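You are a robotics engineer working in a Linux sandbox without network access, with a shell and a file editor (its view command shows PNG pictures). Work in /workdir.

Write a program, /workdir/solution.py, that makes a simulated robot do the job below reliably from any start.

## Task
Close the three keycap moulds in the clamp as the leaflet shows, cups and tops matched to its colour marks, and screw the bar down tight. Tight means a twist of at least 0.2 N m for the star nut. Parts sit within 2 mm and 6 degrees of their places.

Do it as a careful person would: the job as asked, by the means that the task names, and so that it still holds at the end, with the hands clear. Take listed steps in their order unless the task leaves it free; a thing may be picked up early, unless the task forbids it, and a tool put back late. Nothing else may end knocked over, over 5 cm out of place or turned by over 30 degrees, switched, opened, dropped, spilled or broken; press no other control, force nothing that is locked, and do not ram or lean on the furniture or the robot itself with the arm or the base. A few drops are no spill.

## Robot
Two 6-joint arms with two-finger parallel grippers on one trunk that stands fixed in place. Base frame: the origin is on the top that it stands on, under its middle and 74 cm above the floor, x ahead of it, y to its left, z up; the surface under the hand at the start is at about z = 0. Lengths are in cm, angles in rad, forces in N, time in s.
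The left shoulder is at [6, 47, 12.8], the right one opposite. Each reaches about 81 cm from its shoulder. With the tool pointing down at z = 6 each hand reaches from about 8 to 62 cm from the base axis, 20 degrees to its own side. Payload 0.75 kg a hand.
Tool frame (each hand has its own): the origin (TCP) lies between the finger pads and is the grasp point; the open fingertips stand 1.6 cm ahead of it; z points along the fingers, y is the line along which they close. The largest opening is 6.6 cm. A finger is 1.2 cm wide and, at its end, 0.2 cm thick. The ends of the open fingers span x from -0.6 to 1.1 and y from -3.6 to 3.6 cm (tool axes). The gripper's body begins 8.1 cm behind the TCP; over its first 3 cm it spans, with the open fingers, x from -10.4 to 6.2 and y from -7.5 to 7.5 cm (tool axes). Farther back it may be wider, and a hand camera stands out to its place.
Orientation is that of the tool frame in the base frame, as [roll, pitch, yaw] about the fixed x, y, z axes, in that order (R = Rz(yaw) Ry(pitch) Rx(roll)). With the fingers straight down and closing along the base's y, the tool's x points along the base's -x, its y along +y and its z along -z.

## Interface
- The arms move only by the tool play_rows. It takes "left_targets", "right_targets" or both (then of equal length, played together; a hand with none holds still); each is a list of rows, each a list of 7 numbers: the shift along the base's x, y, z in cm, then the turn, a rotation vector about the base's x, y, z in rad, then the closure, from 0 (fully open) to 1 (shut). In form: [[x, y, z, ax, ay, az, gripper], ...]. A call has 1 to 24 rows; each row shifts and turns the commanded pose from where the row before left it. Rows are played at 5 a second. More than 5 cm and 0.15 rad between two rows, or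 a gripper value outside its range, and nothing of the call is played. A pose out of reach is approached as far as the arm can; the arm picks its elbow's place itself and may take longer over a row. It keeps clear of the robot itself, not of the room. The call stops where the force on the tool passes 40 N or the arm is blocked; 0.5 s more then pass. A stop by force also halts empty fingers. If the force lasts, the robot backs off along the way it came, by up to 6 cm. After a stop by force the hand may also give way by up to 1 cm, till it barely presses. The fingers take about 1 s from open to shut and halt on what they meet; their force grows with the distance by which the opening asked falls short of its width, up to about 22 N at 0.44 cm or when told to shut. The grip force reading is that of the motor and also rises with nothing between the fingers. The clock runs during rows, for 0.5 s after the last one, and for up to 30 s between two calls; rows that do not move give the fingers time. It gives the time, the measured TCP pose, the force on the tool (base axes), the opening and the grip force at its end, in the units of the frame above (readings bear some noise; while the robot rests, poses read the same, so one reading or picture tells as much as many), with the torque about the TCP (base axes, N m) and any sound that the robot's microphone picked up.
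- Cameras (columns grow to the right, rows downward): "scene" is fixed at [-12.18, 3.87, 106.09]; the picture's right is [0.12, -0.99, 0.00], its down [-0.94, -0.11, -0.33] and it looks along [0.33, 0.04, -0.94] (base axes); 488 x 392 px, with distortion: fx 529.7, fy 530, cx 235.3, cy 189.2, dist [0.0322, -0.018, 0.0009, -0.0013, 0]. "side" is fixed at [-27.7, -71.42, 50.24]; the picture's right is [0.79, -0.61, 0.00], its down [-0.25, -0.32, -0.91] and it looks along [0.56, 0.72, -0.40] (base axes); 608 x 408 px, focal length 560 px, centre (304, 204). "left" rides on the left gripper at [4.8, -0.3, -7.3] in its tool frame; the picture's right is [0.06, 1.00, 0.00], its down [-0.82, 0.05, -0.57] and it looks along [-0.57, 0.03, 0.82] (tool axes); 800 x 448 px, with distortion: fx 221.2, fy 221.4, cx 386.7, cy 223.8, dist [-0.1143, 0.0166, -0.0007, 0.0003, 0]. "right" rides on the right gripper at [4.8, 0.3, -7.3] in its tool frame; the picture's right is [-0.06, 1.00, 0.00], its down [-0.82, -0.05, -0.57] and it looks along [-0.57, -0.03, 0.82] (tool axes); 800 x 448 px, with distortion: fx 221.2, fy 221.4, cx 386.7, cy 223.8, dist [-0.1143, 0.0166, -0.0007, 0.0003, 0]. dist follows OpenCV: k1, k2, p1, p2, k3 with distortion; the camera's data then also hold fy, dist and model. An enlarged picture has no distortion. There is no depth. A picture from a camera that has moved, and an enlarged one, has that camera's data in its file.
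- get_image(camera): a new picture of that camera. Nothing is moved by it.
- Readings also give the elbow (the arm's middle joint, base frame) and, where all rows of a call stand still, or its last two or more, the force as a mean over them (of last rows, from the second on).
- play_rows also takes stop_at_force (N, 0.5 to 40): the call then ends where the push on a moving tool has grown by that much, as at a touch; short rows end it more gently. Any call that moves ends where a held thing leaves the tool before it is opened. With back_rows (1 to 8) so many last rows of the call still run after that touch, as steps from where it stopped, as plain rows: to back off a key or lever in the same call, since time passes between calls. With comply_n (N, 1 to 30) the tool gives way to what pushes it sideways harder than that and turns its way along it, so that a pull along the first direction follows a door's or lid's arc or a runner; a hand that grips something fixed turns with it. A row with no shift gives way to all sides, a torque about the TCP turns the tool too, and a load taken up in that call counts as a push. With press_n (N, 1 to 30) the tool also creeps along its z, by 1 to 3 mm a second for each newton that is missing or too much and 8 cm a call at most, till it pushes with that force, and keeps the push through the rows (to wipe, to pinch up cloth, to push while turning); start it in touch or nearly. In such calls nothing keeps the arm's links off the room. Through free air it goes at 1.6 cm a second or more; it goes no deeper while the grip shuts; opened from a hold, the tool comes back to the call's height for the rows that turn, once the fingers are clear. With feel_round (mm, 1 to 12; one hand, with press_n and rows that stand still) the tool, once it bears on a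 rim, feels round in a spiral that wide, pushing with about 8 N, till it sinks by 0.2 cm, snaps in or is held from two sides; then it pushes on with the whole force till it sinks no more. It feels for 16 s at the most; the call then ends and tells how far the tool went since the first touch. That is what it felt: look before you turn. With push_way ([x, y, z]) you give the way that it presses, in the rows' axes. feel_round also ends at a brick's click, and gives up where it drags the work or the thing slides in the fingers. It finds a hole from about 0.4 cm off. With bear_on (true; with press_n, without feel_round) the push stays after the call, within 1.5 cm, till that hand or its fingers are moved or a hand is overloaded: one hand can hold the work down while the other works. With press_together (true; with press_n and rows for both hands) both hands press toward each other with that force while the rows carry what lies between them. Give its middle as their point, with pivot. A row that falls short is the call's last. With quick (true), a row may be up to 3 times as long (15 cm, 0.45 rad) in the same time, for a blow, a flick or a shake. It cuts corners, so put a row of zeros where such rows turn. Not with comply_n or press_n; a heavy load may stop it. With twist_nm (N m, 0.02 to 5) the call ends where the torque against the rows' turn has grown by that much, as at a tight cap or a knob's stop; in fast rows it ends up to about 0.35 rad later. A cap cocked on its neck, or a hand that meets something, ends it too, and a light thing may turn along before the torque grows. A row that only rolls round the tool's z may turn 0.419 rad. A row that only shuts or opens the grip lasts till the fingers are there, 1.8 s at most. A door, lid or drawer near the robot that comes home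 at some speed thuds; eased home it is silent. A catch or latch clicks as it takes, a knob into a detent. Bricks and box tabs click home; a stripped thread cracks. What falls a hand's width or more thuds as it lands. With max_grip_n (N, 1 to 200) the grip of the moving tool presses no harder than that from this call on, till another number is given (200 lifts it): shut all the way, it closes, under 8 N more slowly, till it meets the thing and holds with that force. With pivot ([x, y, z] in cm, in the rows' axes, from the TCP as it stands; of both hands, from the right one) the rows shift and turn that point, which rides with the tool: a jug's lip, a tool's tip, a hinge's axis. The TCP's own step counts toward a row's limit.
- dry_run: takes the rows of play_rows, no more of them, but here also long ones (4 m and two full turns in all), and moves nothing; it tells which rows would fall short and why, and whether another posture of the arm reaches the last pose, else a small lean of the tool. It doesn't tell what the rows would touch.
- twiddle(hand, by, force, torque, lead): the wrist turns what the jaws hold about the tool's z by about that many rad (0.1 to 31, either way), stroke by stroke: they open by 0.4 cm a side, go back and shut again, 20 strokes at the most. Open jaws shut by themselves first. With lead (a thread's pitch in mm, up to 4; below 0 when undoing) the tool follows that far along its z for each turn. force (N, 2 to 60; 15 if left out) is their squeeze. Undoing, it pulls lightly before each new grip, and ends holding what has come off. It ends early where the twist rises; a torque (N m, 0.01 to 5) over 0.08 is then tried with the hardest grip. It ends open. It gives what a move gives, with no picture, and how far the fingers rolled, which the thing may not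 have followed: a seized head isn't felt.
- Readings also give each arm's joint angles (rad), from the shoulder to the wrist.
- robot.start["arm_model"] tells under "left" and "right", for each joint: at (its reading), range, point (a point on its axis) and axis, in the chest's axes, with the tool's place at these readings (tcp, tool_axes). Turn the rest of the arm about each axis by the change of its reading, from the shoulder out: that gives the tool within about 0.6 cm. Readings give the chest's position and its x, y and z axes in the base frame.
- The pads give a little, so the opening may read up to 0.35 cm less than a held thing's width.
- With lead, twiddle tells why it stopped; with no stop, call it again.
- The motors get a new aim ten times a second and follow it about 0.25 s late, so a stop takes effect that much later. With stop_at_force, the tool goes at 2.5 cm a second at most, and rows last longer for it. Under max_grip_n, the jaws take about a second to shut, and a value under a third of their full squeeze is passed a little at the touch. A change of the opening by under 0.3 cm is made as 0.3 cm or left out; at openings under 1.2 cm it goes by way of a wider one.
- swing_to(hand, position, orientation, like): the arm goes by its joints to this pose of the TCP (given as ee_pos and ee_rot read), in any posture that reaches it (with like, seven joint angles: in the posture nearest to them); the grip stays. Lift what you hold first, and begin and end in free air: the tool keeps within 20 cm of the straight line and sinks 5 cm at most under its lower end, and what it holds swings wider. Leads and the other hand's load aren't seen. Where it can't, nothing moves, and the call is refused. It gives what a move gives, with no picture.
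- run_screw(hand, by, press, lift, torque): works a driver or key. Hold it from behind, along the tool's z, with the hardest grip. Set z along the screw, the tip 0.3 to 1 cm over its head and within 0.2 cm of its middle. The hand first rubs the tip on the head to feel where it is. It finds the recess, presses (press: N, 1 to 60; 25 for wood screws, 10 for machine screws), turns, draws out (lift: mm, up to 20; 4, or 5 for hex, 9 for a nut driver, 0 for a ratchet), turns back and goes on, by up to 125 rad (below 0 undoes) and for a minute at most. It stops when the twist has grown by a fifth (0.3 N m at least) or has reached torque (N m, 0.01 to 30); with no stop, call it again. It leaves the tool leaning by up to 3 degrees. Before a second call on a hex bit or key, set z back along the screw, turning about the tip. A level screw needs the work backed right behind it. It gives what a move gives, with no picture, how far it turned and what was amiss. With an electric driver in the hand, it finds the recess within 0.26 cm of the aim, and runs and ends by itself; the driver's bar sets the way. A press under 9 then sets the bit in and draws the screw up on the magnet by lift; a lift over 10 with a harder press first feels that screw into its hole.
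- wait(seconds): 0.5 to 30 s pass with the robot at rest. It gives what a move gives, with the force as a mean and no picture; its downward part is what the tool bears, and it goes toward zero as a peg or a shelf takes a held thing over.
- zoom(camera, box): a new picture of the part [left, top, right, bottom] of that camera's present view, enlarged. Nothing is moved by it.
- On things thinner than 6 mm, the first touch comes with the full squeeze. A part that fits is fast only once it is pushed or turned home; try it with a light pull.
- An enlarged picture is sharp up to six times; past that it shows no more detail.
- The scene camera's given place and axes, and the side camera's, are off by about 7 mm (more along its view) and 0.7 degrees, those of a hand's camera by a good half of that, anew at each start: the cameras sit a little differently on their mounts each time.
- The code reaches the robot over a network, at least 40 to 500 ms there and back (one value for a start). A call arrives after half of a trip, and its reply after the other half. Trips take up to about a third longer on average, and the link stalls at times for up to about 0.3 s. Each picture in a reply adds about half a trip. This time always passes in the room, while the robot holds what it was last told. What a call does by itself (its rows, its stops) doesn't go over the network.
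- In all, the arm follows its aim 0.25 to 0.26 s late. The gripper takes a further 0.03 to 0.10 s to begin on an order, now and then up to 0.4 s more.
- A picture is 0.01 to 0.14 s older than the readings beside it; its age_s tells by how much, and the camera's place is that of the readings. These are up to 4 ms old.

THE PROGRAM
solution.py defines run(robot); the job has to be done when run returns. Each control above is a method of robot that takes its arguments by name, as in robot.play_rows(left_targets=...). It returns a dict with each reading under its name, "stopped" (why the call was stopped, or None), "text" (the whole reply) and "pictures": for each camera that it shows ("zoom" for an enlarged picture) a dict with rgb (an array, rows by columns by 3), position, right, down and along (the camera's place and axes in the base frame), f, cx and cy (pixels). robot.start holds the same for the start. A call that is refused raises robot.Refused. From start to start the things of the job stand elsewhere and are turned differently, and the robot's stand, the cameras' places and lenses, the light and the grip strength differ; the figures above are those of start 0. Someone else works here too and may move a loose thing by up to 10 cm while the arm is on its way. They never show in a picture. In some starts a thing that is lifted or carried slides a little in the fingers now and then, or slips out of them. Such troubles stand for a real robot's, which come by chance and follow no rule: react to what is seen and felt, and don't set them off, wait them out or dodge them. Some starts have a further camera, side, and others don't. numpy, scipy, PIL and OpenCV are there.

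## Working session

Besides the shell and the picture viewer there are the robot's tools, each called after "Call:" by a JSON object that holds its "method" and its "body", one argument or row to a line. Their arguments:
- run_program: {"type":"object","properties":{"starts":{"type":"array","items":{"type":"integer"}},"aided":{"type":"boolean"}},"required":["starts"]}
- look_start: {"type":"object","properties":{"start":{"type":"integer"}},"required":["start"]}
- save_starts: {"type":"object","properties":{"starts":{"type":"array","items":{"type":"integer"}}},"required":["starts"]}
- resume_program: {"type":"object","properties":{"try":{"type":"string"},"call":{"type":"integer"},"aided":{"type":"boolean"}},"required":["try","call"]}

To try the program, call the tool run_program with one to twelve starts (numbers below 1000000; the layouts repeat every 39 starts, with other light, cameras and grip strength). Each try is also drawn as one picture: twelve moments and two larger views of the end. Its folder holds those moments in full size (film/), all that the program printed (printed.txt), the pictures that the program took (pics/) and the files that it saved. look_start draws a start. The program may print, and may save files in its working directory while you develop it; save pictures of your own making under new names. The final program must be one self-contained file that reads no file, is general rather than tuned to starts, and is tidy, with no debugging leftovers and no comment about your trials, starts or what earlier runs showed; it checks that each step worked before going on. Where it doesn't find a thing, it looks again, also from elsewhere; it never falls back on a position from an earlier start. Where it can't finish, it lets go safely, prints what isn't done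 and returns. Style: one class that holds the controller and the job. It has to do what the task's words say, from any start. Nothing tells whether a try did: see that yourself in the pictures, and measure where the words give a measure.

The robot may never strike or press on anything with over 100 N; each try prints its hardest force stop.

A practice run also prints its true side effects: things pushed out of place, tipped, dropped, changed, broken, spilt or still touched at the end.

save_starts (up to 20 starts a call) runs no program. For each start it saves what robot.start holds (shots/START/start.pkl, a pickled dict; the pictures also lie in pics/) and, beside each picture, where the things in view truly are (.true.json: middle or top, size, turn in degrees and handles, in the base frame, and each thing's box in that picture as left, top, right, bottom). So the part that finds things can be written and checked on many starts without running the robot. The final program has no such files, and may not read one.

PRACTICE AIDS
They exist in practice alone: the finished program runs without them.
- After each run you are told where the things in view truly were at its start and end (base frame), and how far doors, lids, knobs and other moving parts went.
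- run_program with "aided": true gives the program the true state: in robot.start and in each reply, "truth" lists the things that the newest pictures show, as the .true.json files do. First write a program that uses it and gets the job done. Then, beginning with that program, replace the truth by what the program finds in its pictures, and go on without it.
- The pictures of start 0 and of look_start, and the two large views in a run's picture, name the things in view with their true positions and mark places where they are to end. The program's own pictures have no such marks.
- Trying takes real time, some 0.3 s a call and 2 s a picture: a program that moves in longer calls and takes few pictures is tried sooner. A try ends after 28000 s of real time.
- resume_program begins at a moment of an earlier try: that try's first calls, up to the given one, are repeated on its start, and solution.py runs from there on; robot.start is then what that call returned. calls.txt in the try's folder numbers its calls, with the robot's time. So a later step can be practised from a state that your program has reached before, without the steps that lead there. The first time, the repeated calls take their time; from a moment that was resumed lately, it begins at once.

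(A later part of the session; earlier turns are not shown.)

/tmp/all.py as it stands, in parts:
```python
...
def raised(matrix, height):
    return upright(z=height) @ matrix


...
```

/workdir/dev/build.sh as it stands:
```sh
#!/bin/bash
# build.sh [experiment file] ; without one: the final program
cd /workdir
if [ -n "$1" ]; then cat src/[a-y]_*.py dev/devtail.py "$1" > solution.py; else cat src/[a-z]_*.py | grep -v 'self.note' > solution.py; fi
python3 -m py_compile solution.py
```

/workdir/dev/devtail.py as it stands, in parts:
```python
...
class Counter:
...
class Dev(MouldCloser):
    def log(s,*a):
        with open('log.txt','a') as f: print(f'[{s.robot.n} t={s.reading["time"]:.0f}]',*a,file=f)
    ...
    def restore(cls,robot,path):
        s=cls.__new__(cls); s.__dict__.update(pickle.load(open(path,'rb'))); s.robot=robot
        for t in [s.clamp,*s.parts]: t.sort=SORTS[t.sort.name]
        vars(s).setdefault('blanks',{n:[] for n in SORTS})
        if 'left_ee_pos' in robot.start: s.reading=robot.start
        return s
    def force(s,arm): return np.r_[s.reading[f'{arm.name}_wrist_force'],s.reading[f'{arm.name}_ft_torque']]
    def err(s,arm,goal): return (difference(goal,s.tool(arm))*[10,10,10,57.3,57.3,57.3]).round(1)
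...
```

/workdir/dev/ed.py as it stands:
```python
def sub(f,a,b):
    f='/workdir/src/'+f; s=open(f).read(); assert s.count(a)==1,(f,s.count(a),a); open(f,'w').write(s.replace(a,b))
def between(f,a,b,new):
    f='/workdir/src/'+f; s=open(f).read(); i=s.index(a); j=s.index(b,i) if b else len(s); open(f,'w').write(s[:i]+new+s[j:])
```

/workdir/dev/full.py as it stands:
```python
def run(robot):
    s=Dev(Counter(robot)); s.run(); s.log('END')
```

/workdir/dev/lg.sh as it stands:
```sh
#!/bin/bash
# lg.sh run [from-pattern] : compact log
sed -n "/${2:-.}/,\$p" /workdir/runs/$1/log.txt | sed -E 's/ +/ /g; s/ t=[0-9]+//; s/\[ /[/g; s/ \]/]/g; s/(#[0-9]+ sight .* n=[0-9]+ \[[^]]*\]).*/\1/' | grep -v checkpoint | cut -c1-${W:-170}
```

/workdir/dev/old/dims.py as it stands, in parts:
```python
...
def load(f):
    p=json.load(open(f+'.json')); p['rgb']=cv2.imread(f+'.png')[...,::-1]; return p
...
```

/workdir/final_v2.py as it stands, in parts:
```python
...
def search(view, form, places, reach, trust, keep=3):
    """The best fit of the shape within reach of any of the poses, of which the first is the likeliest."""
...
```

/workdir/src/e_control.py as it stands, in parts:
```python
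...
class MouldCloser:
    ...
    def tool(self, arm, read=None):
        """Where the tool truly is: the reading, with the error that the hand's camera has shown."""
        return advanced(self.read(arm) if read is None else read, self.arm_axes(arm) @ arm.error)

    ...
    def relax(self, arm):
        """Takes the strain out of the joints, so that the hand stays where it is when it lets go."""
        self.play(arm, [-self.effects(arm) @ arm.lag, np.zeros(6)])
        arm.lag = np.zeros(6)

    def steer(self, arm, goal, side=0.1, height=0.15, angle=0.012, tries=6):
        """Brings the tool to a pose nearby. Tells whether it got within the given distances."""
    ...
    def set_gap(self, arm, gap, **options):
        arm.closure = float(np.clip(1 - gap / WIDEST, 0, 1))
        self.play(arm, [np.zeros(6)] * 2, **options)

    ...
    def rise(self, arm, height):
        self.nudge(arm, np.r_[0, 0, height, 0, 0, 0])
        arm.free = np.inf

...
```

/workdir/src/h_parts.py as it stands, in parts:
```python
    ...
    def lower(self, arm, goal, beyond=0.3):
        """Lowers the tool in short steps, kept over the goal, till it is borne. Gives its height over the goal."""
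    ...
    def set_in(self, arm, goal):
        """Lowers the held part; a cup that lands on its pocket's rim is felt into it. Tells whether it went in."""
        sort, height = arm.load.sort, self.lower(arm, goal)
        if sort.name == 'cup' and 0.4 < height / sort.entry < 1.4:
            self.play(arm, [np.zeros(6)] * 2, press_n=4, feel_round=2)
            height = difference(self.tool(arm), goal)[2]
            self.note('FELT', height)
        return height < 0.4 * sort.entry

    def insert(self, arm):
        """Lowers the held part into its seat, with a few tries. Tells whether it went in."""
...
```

```bash
cd /workdir; cat dev/devtail.py; for r in 064_start120 064_start121; do dev/lg.sh $r | grep -B12 "SEATED top" | grep -E "lower|hover|SEATED"; done; ls runs/064_start120/*.pkl
```

```text
# ================================================================ development only
import pickle, time, sys, os
np.set_printoptions(precision=3, suppress=True, linewidth=200)
def _overlay(view, items, r=10):
    im=np.ascontiguousarray(view.rgb.astype(np.uint8)[...,::-1])
    for form,place in items:
        pts,px,nm=edges_in(view,form,place)
        if len(px)==0: continue
        off,st=steps_across(view,px,nm,5)
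        o,s,sc=pick_steps(off,st,np.zeros(len(px)),1.3)
        for p,q in zip(px,sc):
            cv2.circle(im,tuple(np.rint(p*8).astype(int)),r,(0,255,0) if q>0.4 else (0,0,255),-1,cv2.LINE_AA,3)
    return im
KEEP=False
class Counter:
    def __init__(s,robot): s.r=robot; s.n=0; s.start=robot.start; s.Refused=robot.Refused
    def __getattr__(s,k):
        f=getattr(s.r,k)
        def g(**kw):
            s.n+=1; return f(**kw)
        return g
def six(M): return np.r_[M[:3,3],np.degrees(turn_of(M))].round(2)
class Dev(MouldCloser):
    def log(s,*a):
        with open('log.txt','a') as f: print(f'[{s.robot.n} t={s.reading["time"]:.0f}]',*a,file=f)
    def note(s,tag,view=None,thing=None,found=None,*more):
        if not hasattr(found,'quality'): return s.log(tag,*[x for x in (view,thing,found,*more) if x is not None])
        s.k=getattr(s,'k',0)+1
        s.log(f'#{s.k}',tag,thing.sort.name,six(found.place),f'q={found.quality:.2f} n={found.count}',(found.spread*[10,10,10,57,57,57]).round(2),*more)
        os.makedirs('ov',exist_ok=True)
        if KEEP or found.quality<0.6: pickle.dump(dict(jpg=cv2.imencode('.jpg',view.rgb.astype(np.uint8),[1,97])[1],f=view.f,centre=view.centre,camera=view.camera,solids=view.solids,name=thing.sort.name,stack=tuple((p.sort.name,p.x+p.bearer.x,p.sort.seat+p.bearer.sort.seat) for p in s.stacked()),found=found.place,place=thing.place),open(f'ov/{s.k:03d}_{tag}_{thing.sort.name}.pkl','wb'))
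        cv2.imwrite(f'ov/{s.k:03d}_{tag}_{thing.sort.name}.jpg',_overlay(view,[(STUD_ENDS if tag=='studs' else s.stack(s.stacked()) if thing is s.clamp and tag!='bearer' else next((s.held_form(a) for a in s.arms if a.load is thing),thing.sort.form),found.place)]))
    def checkpoint(s,name):
        d={k:v for k,v in s.__dict__.items() if k!='robot'}
        pickle.dump(d,open(f'ck_{name}.pkl','wb')); s.log('checkpoint',name)
    @classmethod
    def restore(cls,robot,path):
        s=cls.__new__(cls); s.__dict__.update(pickle.load(open(path,'rb'))); s.robot=robot
        for t in [s.clamp,*s.parts]: t.sort=SORTS[t.sort.name]
        vars(s).setdefault('blanks',{n:[] for n in SORTS})
        if 'left_ee_pos' in robot.start: s.reading=robot.start
        return s
    def force(s,arm): return np.r_[s.reading[f'{arm.name}_wrist_force'],s.reading[f'{arm.name}_ft_torque']]
    def err(s,arm,goal): return (difference(goal,s.tool(arm))*[10,10,10,57.3,57.3,57.3]).round(1)
    def rel(s,part,place): return six(inverse(s.seat_of(part)@upright(yaw=s.turns_off_seat(part,place)))@place)
[419] hovering 0 [-0.2 -1.3 -18.5 -0.3 0.1 0.2] [2.2 5.3 -1.2 0.09 0.03 -0.06] 1.4
[420] lower [-0.9 -0.6 -14.2 0.2 0.1 -0.1] [-2.2 -2.6 0.8 0.04 -0.04 -0.07]
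[421] lower [-1.4 0.1 -10.8 0. 0. -0.2] [1.3 2.7 4.5 -0.17 0.04 0.08]
[422] lower [-0.9 0.4 -8.6 -0. 0.1 0.2] [1.8 2.3 1.9 -0.06 0.06 0.08]
[423] lower [-0.4 0.5 -6.1 0. -0.2 0.] [0.1 0.8 2.2 -0.09 0. -0.07]
[424] lower [-0.2 0.1 -3.1 0. 0.1 0.] [1. 1.9 3.6 -0.05 0.07 0.04]
[425] lower [0.2 -0. 0.6 0.2 -0.2 -0.1] [0.6 1.8 2.9 -0.08 0.03 -0.04]
[426] lower [-0.1 -0.3 1.5 0.2 -0.2 -0.1] [1.4 1.3 3.5 -0.15 0.11 -0.03]
[427] lower [-0. -0.1 3.1 -0.1 0.1 -0.1] [0.9 3.8 4.8 -0.14 0.16 0.08]
[432] SEATED top
[458] hovering 0 [0.2 0.1 -16.4 0.2 -0.1 0.] [0.3 1.1 -2.9 -0.03 0.04 -0.03] 0.9
[459] lower [-0.4 0.3 -13.2 -0.1 0.2 -0.1] [0. 0.8 2. -0.03 0.08 0.01]
[460] lower [-0.4 0.1 -9.7 -0.1 0.2 -0.1] [0.7 1.4 3.3 -0.04 0.09 -0.01]
[461] lower [-0.6 -0.1 -8.4 -0.2 0.2 -0.1] [-0.8 0.1 6. -0.13 0.12 0.02]
[462] lower [0.1 -0.2 -2.7 -0.1 -0. 0.2] [-0.1 0.1 2.5 -0.09 0.02 0.1]
[463] lower [-0. -0.1 0.9 -0.3 0.2 0.1] [1.8 1.3 1.5 -0.04 0.06 -0.06]
[464] lower [0.3 -0.4 3.1 -0.1 0. 0.1] [0.5 -0.9 3.5 -0.08 0.11 -0.05]
[469] SEATED top
[505] hovering 0 [-0.3 -0.7 -18.7 -0.1 0. -0.] [-0.5 -0.2 -2.6 -0.03 0.07 0.03] 2.1
[506] lower [-0.6 -0.4 -13.5 -0.3 0.1 -0.] [1.7 3.9 1.5 -0.1 0.03 0.05]
[507] lower [-0.4 0. -10.3 -0.4 0.2 -0.1] [1.3 3.9 4. -0.12 0.05 0.07]
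[508] lower [-0.6 -0.5 -9.8 -0.6 0.2 0.1] [-0.8 1.9 4.2 -0.15 0.03 0.13]
[509] lower [-0.5 -0.8 -8.4 -0.6 0.4 -0.] [2.1 2.8 5.1 -0.1 0.11 0.03]
[510] lower [0.4 0.8 -1.6 0.3 0.1 -0.] [-3.1 -5.9 0.7 0.07 0.02 0.04]
[511] lower [0.1 -0.1 1.4 0.1 0.1 -0.] [-0.2 0.6 3.5 -0.14 0.08 -0.06]
[512] lower [0.2 -0.3 2.4 0.1 0.1 0.1] [-1.5 -2.6 5.1 -0.11 0.13 0.02]
[513] lower [0.1 -0.4 2.8 0.1 0.1 0.1] [0.5 1.9 4.1 -0.16 0.13 -0.08]
[518] SEATED top
[317] hovering 0 [0.2 -0.1 -16.8 0.1 -0.1 0.] [3.9 10.5 -0.7 -0.04 0.02 0.02] 2.0
[318] lower [-1. -0.3 -14.4 0.2 0.1 0.] [0.7 -0.5 2.3 -0.09 -0.03 0.03]
[319] lower [-0.9 -0.4 -10.7 0.2 0.1 0.] [0.1 2.2 1.9 -0.1 -0.01 0.05]
[320] lower [-0.7 -0.2 -6.9 0.2 0.1 0.] [0.5 1.8 2.6 -0.1 0. 0.06]
[321] lower [-0.2 -0.3 -2.9 0.1 0. 0.] [0.1 0.9 1.8 -0.07 0.01 0.03]
[322] lower [0.6 0. 2.2 -0.2 0. -0.2] [0.9 3. 2.7 -0.18 0.05 -0.02]
[323] lower [0.6 0.2 2. -0.1 -0. -0.3] [-3.7 -6.5 1.5 0.07 -0.01 0.02]
[324] lower [0.1 -0.5 1.8 -0.3 0.1 0.1] [-0.7 -1.5 2.3 -0.13 0.1 0.07]
[325] lower [0.1 -0.4 2.4 -0.2 -0. 0.] [-2.8 -5.3 2.2 0.04 0.01 -0.09]
[326] lower [0.1 -0.4 2.5 -0.2 -0. 0.] [-2. -3.5 1.4 -0.01 0.01 -0.06]
[331] SEATED top
[380] hovering 0 [-0.2 -0.2 -17.3 -0.1 -0.1 -0.1] [0.6 2. -3.6 -0.09 -0.01 -0.09] 1.6
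[381] lower [-0.7 -0.2 -14.2 -0.2 0.1 -0.1] [0.3 1. 2.8 -0.08 -0.02 0.05]
[382] lower [-0.4 -0.1 -11. -0.2 0.1 0.1] [0.2 1.1 3.6 -0.14 0.01 -0.03]
[383] lower [-0.2 0.2 -7.1 -0.3 0.1 0.] [0.7 1.1 1.9 -0.08 0.05 -0.07]
[384] lower [-0.5 0. -3.5 -0. 0.3 -0.1] [1.2 0.6 3.3 -0.06 0.09 -0.02]
[385] lower [-0.6 -0.1 -0.3 -0. 0.3 -0.1] [0.6 0.2 3.3 -0.04 0.09 -0.04]
[386] lower [-0.5 -0.4 1.7 -0. 0.3 -0.1] [0.4 0.3 4.8 -0.1 0.15 -0.02]
[387] lower [0. -0.5 2.4 -0.1 0.2 -0.1] [0.1 -0.3 4.5 -0.15 0.03 0.01]
[388] lower [0. -0.4 2.8 -0.1 0.1 -0.3] [-0.7 -0.3 3.2 -0.11 0.01 -0.05]
[393] SEATED top
[451] hovering 1 [0.2 0.4 -17.6 0. -0.1 -0.3] [0.5 3.2 2.1 -0.07 0.07 -0.05] 1.4
[452] lower [0.1 -0.4 -13.8 -0.3 0. -0.1] [1. 0.6 1.2 -0.06 0.09 0.09]
[453] lower [0. -0.2 -10.9 -0.3 0. -0.1] [0.7 4.9 3.9 -0.11 0.1 0.08]
[454] lower [-0.2 -0. -8.7 -0.3 0. -0.1] [-3.8 -6.6 4.4 0.08 -0.05 0.01]
[455] lower [-0.3 -0.5 -5.2 -0.1 0. -0.1] [0.3 1.1 2.3 -0.09 0.06 0.02]
[456] lower [-0.2 0.3 -0.8 -0.1 0. -0.1] [1.7 2.9 2. -0.05 0.05 0.06]
[457] lower [-0.2 -0. 2.3 -0.1 0. -0.] [1.3 2.8 3.4 -0.05 0.05 0.08]
[458] lower [-0.2 -0. 3.4 -0.2 0. -0.] [1.5 4.3 3.6 0. 0.1 0.06]
[463] SEATED top
runs/064_start120/ck_bar602.pkl
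runs/064_start120/ck_core234.pkl
runs/064_start120/ck_core275.pkl
runs/064_start120/ck_core318.pkl
runs/064_start120/ck_cup175.pkl
runs/064_start120/ck_cup58.pkl
runs/064_start120/ck_cup92.pkl
runs/064_start120/ck_heldbar537.pkl
runs/064_start120/ck_heldcore213.pkl
runs/064_start120/ck_heldcore251.pkl
runs/064_start120/ck_heldcore297.pkl
runs/064_start120/ck_heldcup149.pkl
runs/064_start120/ck_heldcup38.pkl
runs/064_start120/ck_heldcup73.pkl
runs/064_start120/ck_heldnut622.pkl
runs/064_start120/ck_heldnut662.pkl
runs/064_start120/ck_heldtop336.pkl
runs/064_start120/ck_heldtop402.pkl
runs/064_start120/ck_heldtop448.pkl
runs/064_start120/ck_heldtop487.pkl
runs/064_start120/ck_nut644.pkl
runs/064_start120/ck_nut686.pkl
runs/064_start120/ck_screw1039.pkl
runs/064_start120/ck_screw1087.pkl
runs/064_start120/ck_screw1142.pkl
runs/064_start120/ck_screw1189.pkl
runs/064_start120/ck_screw1239.pkl
runs/064_start120/ck_screw1265.pkl
runs/064_start120/ck_screw686.pkl
runs/064_start120/ck_screw720.pkl
runs/064_start120/ck_screw788.pkl
runs/064_start120/ck_screw837.pkl
runs/064_start120/ck_screw888.pkl
runs/064_start120/ck_screw934.pkl
runs/064_start120/ck_screw988.pkl
runs/064_start120/ck_top432.pkl
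runs/064_start120/ck_top469.pkl
runs/064_start120/ck_top518.pkl
```

```bash
cd /workdir; cat > dev/x40.py <<'EOF'
DEPTH=0.4; N=60
def run(robot):
    s=Dev.restore(Counter(robot),'/workdir/runs/064_start120/ck_top518.pkl')
    arm=s.arms[0]; arm.load=None; arm.error=np.zeros(6); arm.closure=1.0; arm.lag=np.zeros(6); arm.rest=np.zeros(6); arm.free=np.inf
    def state():
        t=s.robot.zoom(camera='left', box=[230, 100, 560, 285])['truth']
        return [(i['name'][-4:],*i['centre'],i['tilt']) for i in t if abs(i['centre'][1]-13.1)<3.5 and abs(i['centre'][0]-22)<5]
    rest=raised(s.tool(arm),0.2)
    for i in range(N):
        a=state() if i%5==1 else None
        d=s.err(arm,rest)[2]
        s.set_gap(arm,5.6)
        b=state()
        s.log(i,d,a,b,[l for l in s.reading['text'].split('\n') if 'ound' in l])
        if len(b)<3 or any(x[-1]>5 for x in b): print('JUMP at',i,d,b); return
        s.rise(arm,0.7); s.steer(arm,rest,0.08,0.06,0.01,tries=4)
        s.set_gap(arm,0); arm.free=2
        g=s.tool(arm)
        s.lower(arm,g,DEPTH); s.log('   low',s.err(arm,g),s.force(arm)); s.relax(arm)
    print('no jump in',N)
EOF
dev/build.sh dev/x40.py
```

```text
(no output)
```

Call:
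{"method": "resume_program", "body": {
  "try": "065_start135",
  "call": 467,
  "aided": true
}}

```text
start 135: the program ran to its end; ended at 682 s after 2 calls; force stops 0; side effects: cast top pink is still touched; picture: runs/071_start135/film.png
truly, at the start (base frame, cm): mould clamp middle [22.5, 7.1, 3.5], turned -84.0 degrees; mould cup middle [15.9, 28.1, 1.4], turned 155.0 degrees; mould cup middle [23.8, 25.0, 1.4], turned -104.0 degrees; mould cup middle [4.5, 26.3, 1.4], turned -38.0 degrees; stem core middle [17.3, 41.0, 1.2], turned 171.0 degrees; stem core middle [14.4, 9.0, 1.2], turned 11.0 degrees; stem core middle [30.2, 27.5, 1.2], turned -153.0 degrees; mould top middle [7.5, 13.4, 0.8], turned 108.0 degrees; mould top middle [36.9, -11.9, 0.8], turned 7.0 degrees; mould top middle [11.8, -8.7, 0.8], turned -61.0 degrees; pressure bar middle [31.9, 9.5, 0.5], turned -91.0 degrees; star nut middle [26.9, 32.3, 0.7], turned -98.0 degrees; star nut middle [37.3, 0.0, 0.7], turned 103.0 degrees; mould leaflet middle [47.6, 26.5, 13.3], turned -87.0 degrees; pad keycap middle [29.4, 55.1, 0.6], turned -88.0 degrees; volume knob middle [34.2, 55.1, 0.8], turned -90.0 degrees
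truly, at the end (base frame, cm): mould clamp middle [22.5, 7.1, 3.5], turned -84.0 degrees; mould cup middle [22.5, 7.1, 2.2], turned 96.0 degrees; mould cup middle [23.2, 1.1, 2.2], turned -84.0 degrees; mould cup middle [21.8, 14.6, 2.9], turned -88.0 degrees; stem core middle [21.8, 12.5, 4.0], turned -163.0 degrees; stem core middle [23.2, 1.2, 3.1], turned 6.0 degrees; stem core middle [22.5, 7.2, 3.1], turned -174.0 degrees; mould top middle [23.2, 1.1, 3.8], turned 96.0 degrees; mould top middle [22.7, 11.4, 4.7], turned 11.0 degrees; mould top middle [22.5, 7.1, 3.8], turned -84.0 degrees; pressure bar middle [31.9, 9.5, 0.5], turned -91.0 degrees; star nut middle [26.9, 32.3, 0.7], turned -98.0 degrees; star nut middle [37.3, 0.0, 0.7], turned 103.0 degrees; mould leaflet middle [47.6, 26.5, 13.3], turned -87.0 degrees; pad keycap middle [29.4, 55.1, 0.6], turned -88.0 degrees; volume knob middle [34.2, 55.1, 0.8], turned -90.0 degrees
JUMP at 0 2.0 [(' cup', 21.8, 14.6, 2.9, 33), ('core', 21.8, 12.5, 4.0, 75), (' top', 22.7, 11.4, 4.7, 53)]
```

```bash
cd /workdir; cp final_v2.py solution.py; grep -v "\] lower" runs/071_start135/log.txt | cut -c1-260 | head -50
```

```text
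[2 t=681] 0 2.0 None [(' cup', 21.8, 14.6, 2.9, 33), ('core', 21.8, 12.5, 4.0, 75), (' top', 22.7, 11.4, 4.7, 53)] []
```

```bash
cd /workdir; sed -i 's/a=state() if i%5==1 else None/a=state() if i%5==0 else None/' dev/x40.py; dev/build.sh dev/x40.py
```

```text
(no output)
```

Call:
{"method": "resume_program", "body": {
  "try": "065_start135",
  "call": 467,
  "aided": true
}}

```text
start 135: the program ran to its end; ended at 1562 s after 706 calls; force stops 0; side effects: cast top pink is still touched; picture: runs/072_start135/film.png
truly, at the start (base frame, cm): mould clamp middle [22.5, 7.1, 3.5], turned -84.0 degrees; mould cup middle [15.9, 28.1, 1.4], turned 155.0 degrees; mould cup middle [23.8, 25.0, 1.4], turned -104.0 degrees; mould cup middle [4.5, 26.3, 1.4], turned -38.0 degrees; stem core middle [17.3, 41.0, 1.2], turned 171.0 degrees; stem core middle [14.4, 9.0, 1.2], turned 11.0 degrees; stem core middle [30.2, 27.5, 1.2], turned -153.0 degrees; mould top middle [7.5, 13.4, 0.8], turned 108.0 degrees; mould top middle [36.9, -11.9, 0.8], turned 7.0 degrees; mould top middle [11.8, -8.7, 0.8], turned -61.0 degrees; pressure bar middle [31.9, 9.5, 0.5], turned -91.0 degrees; star nut middle [26.9, 32.3, 0.7], turned -98.0 degrees; star nut middle [37.3, 0.0, 0.7], turned 103.0 degrees; mould leaflet middle [47.6, 26.5, 13.3], turned -87.0 degrees; pad keycap middle [29.4, 55.1, 0.6], turned -88.0 degrees; volume knob middle [34.2, 55.1, 0.8], turned -90.0 degrees
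truly, at the end (base frame, cm): mould clamp middle [22.6, 7.1, 3.5], turned -84.0 degrees; mould cup middle [22.5, 7.1, 2.2], turned 96.0 degrees; mould cup middle [23.2, 1.1, 2.2], turned -84.0 degrees; mould cup middle [22.0, 13.0, 2.0], turned -84.0 degrees; stem core middle [22.1, 13.0, 2.8], turned 96.0 degrees; stem core middle [23.2, 1.1, 3.1], turned 6.0 degrees; stem core middle [22.6, 7.1, 3.1], turned -174.0 degrees; mould top middle [23.2, 1.1, 3.8], turned 96.0 degrees; mould top middle [22.1, 13.0, 3.4], turned -83.0 degrees; mould top middle [22.5, 7.1, 3.8], turned -84.0 degrees; pressure bar middle [31.9, 9.5, 0.5], turned -91.0 degrees; star nut middle [26.9, 32.3, 0.7], turned -98.0 degrees; star nut middle [37.3, 0.0, 0.7], turned 103.0 degrees; mould leaflet middle [47.6, 26.5, 13.3], turned -87.0 degrees; pad keycap middle [29.4, 55.1, 0.6], turned -88.0 degrees; volume knob middle [34.2, 55.1, 0.8], turned -90.0 degrees
no jump in 60
```

```bash
cd /workdir; cp final_v2.py solution.py; grep -v "\] lower" runs/072_start135/log.txt | cut -c1-260 | head -40
```

```text
[3 t=681] 0 2.0 [(' cup', 22.0, 13.1, 2.1, 0), ('core', 22.0, 13.1, 3.0, 1), (' top', 22.0, 13.1, 3.6, 1)] [(' cup', 22.0, 13.1, 2.2, 0), ('core', 22.0, 13.1, 3.1, 0), (' top', 22.0, 13.1, 3.8, 0)] []
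[12 t=694]    low [ 0.4  0.6  4.   0.1 -0.2  0. ] [-0.5   2.8   8.5   0.17 -0.01 -0.03]
[15 t=696] 1 2.1 None [(' cup', 22.0, 13.1, 2.2, 0), ('core', 22.0, 13.1, 3.1, 0), (' top', 22.0, 13.0, 3.8, 0)] []
[22 t=706]    low [-0.1 -0.5  3.6 -0.2 -0.1 -0.1] [-2.3   2.5   8.5   0.16  0.07 -0.04]
[25 t=709] 2 2.3 None [(' cup', 22.0, 13.1, 2.2, 0), ('core', 22.0, 13.0, 3.1, 0), (' top', 22.0, 13.0, 3.8, 0)] []
[35 t=723]    low [-0.6  0.   2.7  0.1  0.1 -0. ] [ 0.1   2.   10.1   0.15  0.24 -0.06]
[38 t=726] 3 4.3 None [(' cup', 22.0, 13.1, 2.2, 0), ('core', 22.0, 13.0, 3.1, 0), (' top', 22.0, 13.0, 3.8, 0)] []
[42 t=732]    low [-0.1 -0.8  3.9 -0.1  0.1 -0.1] [-2.6   4.7   7.2  -0.07  0.02 -0.1 ]
[45 t=734] 4 2.5 None [(' cup', 22.0, 13.1, 2.2, 0), ('core', 22.0, 13.0, 3.1, 0), (' top', 22.0, 13.0, 3.8, 0)] []
[55 t=748]    low [-0.2  0.4  3.6  0.2 -0.   0. ] [-0.2   2.4   9.5   0.21  0.23 -0.08]
[59 t=751] 5 5.3 [(' cup', 22.0, 13.1, 2.0, 0), ('core', 22.0, 13.0, 2.8, 0), (' top', 22.0, 13.0, 3.4, 0)] [(' cup', 22.0, 13.1, 2.2, 0), ('core', 22.0, 13.0, 3.1, 0), (' top', 22.0, 13.0, 3.8, 0)] []
[68 t=763]    low [ 0.   0.2  3.7  0.1  0.1 -0.3] [0.1  1.1  6.1  0.   0.02 0.13]
[71 t=766] 6 2.1 None [(' cup', 22.0, 13.1, 2.2, 0), ('core', 22.0, 13.0, 3.1, 0), (' top', 22.0, 13.0, 3.8, 0)] []
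[82 t=781]    low [ 0.   0.6  3.5  0.2  0.1 -0.1] [-2.    1.    6.9   0.23  0.03  0.02]
[85 t=784] 7 2.4 None [(' cup', 22.0, 13.1, 2.2, 0), ('core', 22.0, 13.0, 3.1, 0), (' top', 22.0, 13.0, 3.8, 0)] []
[94 t=796]    low [-0.1 -0.3  3.8 -0.2 -0.1 -0.1] [-1.3   2.1   6.4   0.05 -0.01 -0.02]
[97 t=799] 8 2.6 None [(' cup', 22.0, 13.1, 2.2, 0), ('core', 22.0, 13.0, 3.1, 0), (' top', 22.0, 13.1, 3.8, 0)] []
[106 t=811]    low [-0.1  0.2  2.7  0.2  0.1 -0.4] [-1.    0.9  12.5   0.07  0.17  0.09]
[109 t=813] 9 3.5 None [(' cup', 22.0, 13.1, 2.2, 0), ('core', 22.0, 13.0, 3.1, 0), (' top', 22.0, 13.0, 3.8, 0)] []
[118 t=826]    low [-0.7  0.2  3.6 -0.1  0.1 -0.1] [-0.8   2.2   7.4   0.07  0.05 -0.1 ]
[122 t=829] 10 3.5 [(' cup', 22.0, 13.0, 2.0, 0), ('core', 22.0, 13.0, 2.8, 0), (' top', 22.0, 13.0, 3.5, 0)] [(' cup', 22.0, 13.1, 2.2, 0), ('core', 22.0, 13.0, 3.1, 0), (' top', 22.0, 13.0, 3.8, 0)] []
[130 t=840]    low [-0.6  0.1  3.4  0.1  0.2 -0. ] [-2.3   6.2   6.8   0.11  0.23  0.09]
[133 t=843] 11 5.3 None [(' cup', 22.0, 13.0, 2.2, 0), ('core', 22.0, 13.0, 3.1, 0), (' top', 22.0, 13.0, 3.8, 0)] []
[141 t=854]    low [-0.1  0.3  3.   0.2  0.1 -0. ] [-1.5   1.4  14.1   0.18  0.23 -0.06]
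[144 t=857] 12 2.4 None [(' cup', 22.0, 13.1, 2.2, 0), ('core', 22.0, 13.0, 3.1, 0), (' top', 22.0, 13.1, 3.8, 0)] []
[154 t=870]    low [-0.4  0.7  3.2  0.3  0.1 -0. ] [-0.3   0.9   5.6   0.04  0.08 -0.01]
[157 t=873] 13 5.6 None [(' cup', 22.0, 13.1, 2.2, 0), ('core', 22.0, 13.0, 3.1, 0), (' top', 22.0, 13.0, 3.8, 0)] []
[164 t=883]    low [-0.3  0.5  2.9  0.1 -0.1 -0.2] [-1.2   2.8   9.1   0.15  0.16 -0.06]
[167 t=886] 14 2.5 None [(' cup', 22.0, 13.1, 2.2, 0), ('core', 22.0, 13.0, 3.1, 0), (' top', 22.0, 13.0, 3.8, 0)] []
[174 t=896]    low [ 0.   0.1  3.   0.2 -0.  -0.1] [-0.4   0.    5.6   0.16  0.12 -0.08]
[178 t=899] 15 3.6 [(' cup', 22.0, 13.0, 2.1, 0), ('core', 22.0, 13.0, 2.9, 0), (' top', 22.0, 13.0, 3.5, 0)] [(' cup', 22.0, 13.1, 2.2, 0), ('core', 22.0, 13.0, 3.1, 0), (' top', 22.0, 13.1, 3.8, 0)] []
[188 t=913]    low [-0.1  0.2  3.6  0.1  0.1  0.1] [-1.6   2.1   9.5   0.12  0.19 -0.14]
[191 t=915] 16 2.7 None [(' cup', 22.0, 13.1, 2.2, 0), ('core', 22.0, 13.0, 3.1, 0), (' top', 22.0, 13.0, 3.8, 0)] []
[201 t=929]    low [-0.3  0.3  3.   0.1  0.1 -0. ] [ 0.1   2.6   7.5   0.15 -0.06  0.03]
[204 t=932] 17 3.6 None [(' cup', 22.0, 13.0, 2.2, 0), ('core', 22.0, 13.0, 3.1, 0), (' top', 22.0, 13.0, 3.8, 0)] []
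[213 t=944]    low [-0.7 -0.1  3.1 -0.1  0.1  0.2] [-1.2   4.2   9.6   0.17  0.21 -0.12]
[216 t=947] 18 4.7 None [(' cup', 22.0, 13.0, 2.2, 0), ('core', 22.0, 13.0, 3.1, 0), (' top', 22.0, 13.0, 3.8, 0)] []
[221 t=954]    low [-0.2  0.5  1.5  0.2  0.2 -0. ] [-2.5   1.7  10.4   0.17  0.06  0.11]
[224 t=957] 19 2.6 None [(' cup', 22.0, 13.1, 2.2, 0), ('core', 22.0, 13.0, 3.1, 0), (' top', 22.0, 13.0, 3.8, 0)] []
[232 t=968]    low [-0.5  0.1  3.8 -0.2 -0.1  0.1] [-2.7   6.7   5.8  -0.08  0.    0.  ]
```

```bash
cd /workdir; cat > solution.py <<'EOF'
def run(robot):
    r = robot.play_rows(left_targets=[[0,0,0,0,0,0,1-5.3/6.6]]*2)
    t = robot.zoom(camera='left', box=[230, 100, 560, 285])['truth']
    print(r['time'], [(i['name'][-4:],*i['centre'],i['tilt']) for i in t if abs(i['centre'][1]-13.1)<3.5 and abs(i['centre'][0]-22)<5])
EOF
```

```text
(no output)
```

Call:
{"method": "resume_program", "body": {
  "try": "065_start135",
  "call": 467,
  "aided": true
}}

```text
start 135: the program ran to its end; ended at 682 s after 2 calls; force stops 0; side effects: cast cup pink is still touched; cast top pink is still touched; picture: runs/073_start135/film.png
truly, at the start (base frame, cm): mould clamp middle [22.5, 7.1, 3.5], turned -84.0 degrees; mould cup middle [15.9, 28.1, 1.4], turned 155.0 degrees; mould cup middle [23.8, 25.0, 1.4], turned -104.0 degrees; mould cup middle [4.5, 26.3, 1.4], turned -38.0 degrees; stem core middle [17.3, 41.0, 1.2], turned 171.0 degrees; stem core middle [14.4, 9.0, 1.2], turned 11.0 degrees; stem core middle [30.2, 27.5, 1.2], turned -153.0 degrees; mould top middle [7.5, 13.4, 0.8], turned 108.0 degrees; mould top middle [36.9, -11.9, 0.8], turned 7.0 degrees; mould top middle [11.8, -8.7, 0.8], turned -61.0 degrees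; pressure bar middle [31.9, 9.5, 0.5], turned -91.0 degrees; star nut middle [26.9, 32.3, 0.7], turned -98.0 degrees; star nut middle [37.3, 0.0, 0.7], turned 103.0 degrees; mould leaflet middle [47.6, 26.5, 13.3], turned -87.0 degrees; pad keycap middle [29.4, 55.1, 0.6], turned -88.0 degrees; volume knob middle [34.2, 55.1, 0.8], turned -90.0 degrees
truly, at the end (base frame, cm): mould clamp middle [22.5, 7.1, 3.5], turned -84.0 degrees; mould cup middle [22.5, 7.2, 2.2], turned 96.0 degrees; mould cup middle [23.2, 1.1, 2.2], turned -84.0 degrees; mould cup middle [21.9, 14.5, 4.3], turned -81.0 degrees; stem core middle [21.6, 14.7, 5.2], turned 100.0 degrees; stem core middle [23.2, 1.2, 3.1], turned 6.0 degrees; stem core middle [22.5, 7.2, 3.1], turned -174.0 degrees; mould top middle [23.2, 1.1, 3.8], turned 96.0 degrees; mould top middle [21.3, 14.9, 6.0], turned -79.0 degrees; mould top middle [22.5, 7.1, 3.8], turned -84.0 degrees; pressure bar middle [31.9, 9.5, 0.5], turned -91.0 degrees; star nut middle [26.9, 32.3, 0.7], turned -98.0 degrees; star nut middle [37.3, 0.0, 0.7], turned 103.0 degrees; mould leaflet middle [47.6, 26.5, 13.3], turned -87.0 degrees; pad keycap middle [29.4, 55.1, 0.6], turned -88.0 degrees; volume knob middle [34.2, 55.1, 0.8], turned -90.0 degrees
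681.1 [(' cup', 21.9, 14.5, 4.3, 28), ('core', 21.6, 14.7, 5.2, 28), (' top', 21.3, 14.9, 6.0, 23)]
```

```bash
cd /workdir; sed -i 's#\[\[0,0,0,0,0,0,1-5.3/6.6\]\]\*2#[[0,0,0.01,0,0,0,1-5.6/6.6]]*2#' solution.py; cat solution.py
```

```text
def run(robot):
    r = robot.play_rows(left_targets=[[0,0,0.01,0,0,0,1-5.6/6.6]]*2)
    t = robot.zoom(camera='left', box=[230, 100, 560, 285])['truth']
    print(r['time'], [(i['name'][-4:],*i['centre'],i['tilt']) for i in t if abs(i['centre'][1]-13.1)<3.5 and abs(i['centre'][0]-22)<5])
```

Call:
{"method": "resume_program", "body": {
  "try": "065_start135",
  "call": 467,
  "aided": true
}}

```text
start 135: the program ran to its end; ended at 682 s after 2 calls; force stops 0; side effects: none; picture: runs/074_start135/film.png
truly, at the start (base frame, cm): mould clamp middle [22.5, 7.1, 3.5], turned -84.0 degrees; mould cup middle [15.9, 28.1, 1.4], turned 155.0 degrees; mould cup middle [23.8, 25.0, 1.4], turned -104.0 degrees; mould cup middle [4.5, 26.3, 1.4], turned -38.0 degrees; stem core middle [17.3, 41.0, 1.2], turned 171.0 degrees; stem core middle [14.4, 9.0, 1.2], turned 11.0 degrees; stem core middle [30.2, 27.5, 1.2], turned -153.0 degrees; mould top middle [7.5, 13.4, 0.8], turned 108.0 degrees; mould top middle [36.9, -11.9, 0.8], turned 7.0 degrees; mould top middle [11.8, -8.7, 0.8], turned -61.0 degrees; pressure bar middle [31.9, 9.5, 0.5], turned -91.0 degrees; star nut middle [26.9, 32.3, 0.7], turned -98.0 degrees; star nut middle [37.3, 0.0, 0.7], turned 103.0 degrees; mould leaflet middle [47.6, 26.5, 13.3], turned -87.0 degrees; pad keycap middle [29.4, 55.1, 0.6], turned -88.0 degrees; volume knob middle [34.2, 55.1, 0.8], turned -90.0 degrees
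truly, at the end (base frame, cm): mould clamp middle [22.5, 7.1, 3.5], turned -84.0 degrees; mould cup middle [22.5, 7.2, 2.2], turned 96.0 degrees; mould cup middle [23.2, 1.1, 2.2], turned -84.0 degrees; mould cup middle [22.0, 13.1, 2.2], turned -84.0 degrees; stem core middle [22.0, 13.1, 3.1], turned 96.0 degrees; stem core middle [23.2, 1.2, 3.1], turned 6.0 degrees; stem core middle [22.5, 7.2, 3.1], turned -174.0 degrees; mould top middle [23.2, 1.1, 3.8], turned 96.0 degrees; mould top middle [22.0, 13.1, 3.8], turned -84.0 degrees; mould top middle [22.5, 7.1, 3.8], turned -84.0 degrees; pressure bar middle [31.9, 9.5, 0.5], turned -91.0 degrees; star nut middle [26.9, 32.3, 0.7], turned -98.0 degrees; star nut middle [37.3, 0.0, 0.7], turned 103.0 degrees; mould leaflet middle [47.6, 26.5, 13.3], turned -87.0 degrees; pad keycap middle [29.4, 55.1, 0.6], turned -88.0 degrees; volume knob middle [34.2, 55.1, 0.8], turned -90.0 degrees
680.9 [(' cup', 22.0, 13.1, 2.2, 0), ('core', 22.0, 13.1, 3.1, 0), (' top', 22.0, 13.1, 3.8, 0)]
```

```bash
cd /workdir; cp final_v2.py solution.py
```

```text
(no output)
```

```bash
cd /workdir; cat > solution.py <<'EOF'
import time
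def run(robot):
    time.sleep(0.11)
    r = robot.play_rows(left_targets=[[0,0,0,0,0,0,1-5.6/6.6]]*2)
    t = robot.zoom(camera='left', box=[230, 100, 560, 285])['truth']
    print(r['time'], [(i['name'][-4:],*i['centre'],i['tilt']) for i in t if abs(i['centre'][1]-13.1)<3.5 and abs(i['centre'][0]-22)<5])
EOF
```

```text
(no output)
```

Call:
{"method": "resume_program", "body": {
  "try": "065_start135",
  "call": 467,
  "aided": true
}}

```text
start 135: the program ran to its end; ended at 682 s after 2 calls; force stops 0; side effects: none; picture: runs/075_start135/film.png
truly, at the start (base frame, cm): mould clamp middle [22.5, 7.1, 3.5], turned -84.0 degrees; mould cup middle [15.9, 28.1, 1.4], turned 155.0 degrees; mould cup middle [23.8, 25.0, 1.4], turned -104.0 degrees; mould cup middle [4.5, 26.3, 1.4], turned -38.0 degrees; stem core middle [17.3, 41.0, 1.2], turned 171.0 degrees; stem core middle [14.4, 9.0, 1.2], turned 11.0 degrees; stem core middle [30.2, 27.5, 1.2], turned -153.0 degrees; mould top middle [7.5, 13.4, 0.8], turned 108.0 degrees; mould top middle [36.9, -11.9, 0.8], turned 7.0 degrees; mould top middle [11.8, -8.7, 0.8], turned -61.0 degrees; pressure bar middle [31.9, 9.5, 0.5], turned -91.0 degrees; star nut middle [26.9, 32.3, 0.7], turned -98.0 degrees; star nut middle [37.3, 0.0, 0.7], turned 103.0 degrees; mould leaflet middle [47.6, 26.5, 13.3], turned -87.0 degrees; pad keycap middle [29.4, 55.1, 0.6], turned -88.0 degrees; volume knob middle [34.2, 55.1, 0.8], turned -90.0 degrees
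truly, at the end (base frame, cm): mould clamp middle [22.5, 7.1, 3.5], turned -84.0 degrees; mould cup middle [22.5, 7.2, 2.2], turned 96.0 degrees; mould cup middle [23.2, 1.1, 2.2], turned -84.0 degrees; mould cup middle [22.0, 13.1, 2.2], turned -84.0 degrees; stem core middle [22.0, 13.1, 3.1], turned 96.0 degrees; stem core middle [23.2, 1.2, 3.1], turned 6.0 degrees; stem core middle [22.5, 7.2, 3.1], turned -174.0 degrees; mould top middle [23.2, 1.1, 3.8], turned 96.0 degrees; mould top middle [22.0, 13.1, 3.8], turned -84.0 degrees; mould top middle [22.5, 7.1, 3.8], turned -84.0 degrees; pressure bar middle [31.9, 9.5, 0.5], turned -91.0 degrees; star nut middle [26.9, 32.3, 0.7], turned -98.0 degrees; star nut middle [37.3, 0.0, 0.7], turned 103.0 degrees; mould leaflet middle [47.6, 26.5, 13.3], turned -87.0 degrees; pad keycap middle [29.4, 55.1, 0.6], turned -88.0 degrees; volume knob middle [34.2, 55.1, 0.8], turned -90.0 degrees
681.0 [(' cup', 22.0, 13.1, 2.2, 0), ('core', 22.0, 13.1, 3.1, 0), (' top', 22.0, 13.1, 3.8, 0)]
```

```bash
cd /workdir; cp final_v2.py solution.py; python3 - <<'EOF'
import re,glob,numpy as np
res={}
for f in sorted(glob.glob('runs/06[124]_start*/log.txt')):
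    last=None
    for l in open(f):
        m=re.search(r'\] lower \[([^\]]*)\] \[([^\]]*)\]',l)
        if m: last=(float(m.group(1).split()[2]),float(m.group(2).split()[2]))
        m=re.search(r'SEATED (\w+)',l)
        if m and last: res.setdefault(m.group(1),[]).append(last); last=None
for k,v in res.items():
    v=np.array(v); print(k,len(v),np.percentile(v[:,0],[0,5,25,50,75,95,100]).round(1),np.percentile(v[:,1],[0,5,50,95,100]).round(1))
EOF
```

```text
cup 72 [-6.6 -5.6 -1.8 -0.3 -0.1  0.1  0.5] [ 4.2  7.9 10.9 14.3 17.7]
core 72 [1.9 2.  2.4 2.6 2.8 3.1 3.5] [2.9 3.5 5.7 7.9 8.3]
top 72 [-3.1  2.2  2.6  2.8  3.   3.6  4.3] [-2.   1.2  4.   6.3 10.8]
bar 24 [-1.1 -0.7  1.1  1.5  1.9  3.   3.4] [ 3.7  5.   9.4 12.3 13.3]
nut 46 [-0.7 -0.6 -0.1  0.3  0.6  1.2  1.4] [ 7.5  8.6 11.  12.9 13.4]
```

```bash
cd /workdir; cp -r src src_old6; python3 - <<'EOF'
import sys; sys.path.insert(0,'dev')
from ed import sub
sub('h_parts.py','''        """Lowers the held part; a cup that lands on its pocket's rim is felt into it. Tells whether it went in."""
        sort, height = arm.load.sort, self.lower(arm, goal)
''','''        """Lowers the held part, without squashing a cup under it. Tells whether it went in."""
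        sort = arm.load.sort
        height = self.lower(arm, goal, 0.3 if arm.load.bearer is self.clamp else 0.02)
''')
EOF
sed -n '/def set_in/,/def insert/p' src/h_parts.py; dev/build.sh dev/full.py
```

```text
    def set_in(self, arm, goal):
        """Lowers the held part, without squashing a cup under it. Tells whether it went in."""
        sort = arm.load.sort
        height = self.lower(arm, goal, 0.3 if arm.load.bearer is self.clamp else 0.02)
        if sort.name == 'cup' and 0.4 < height / sort.entry < 1.4:
            self.play(arm, [np.zeros(6)] * 2, press_n=4, feel_round=2)
            height = difference(self.tool(arm), goal)[2]
            self.note('FELT', height)
        return height < 0.4 * sort.entry

    def insert(self, arm):
```

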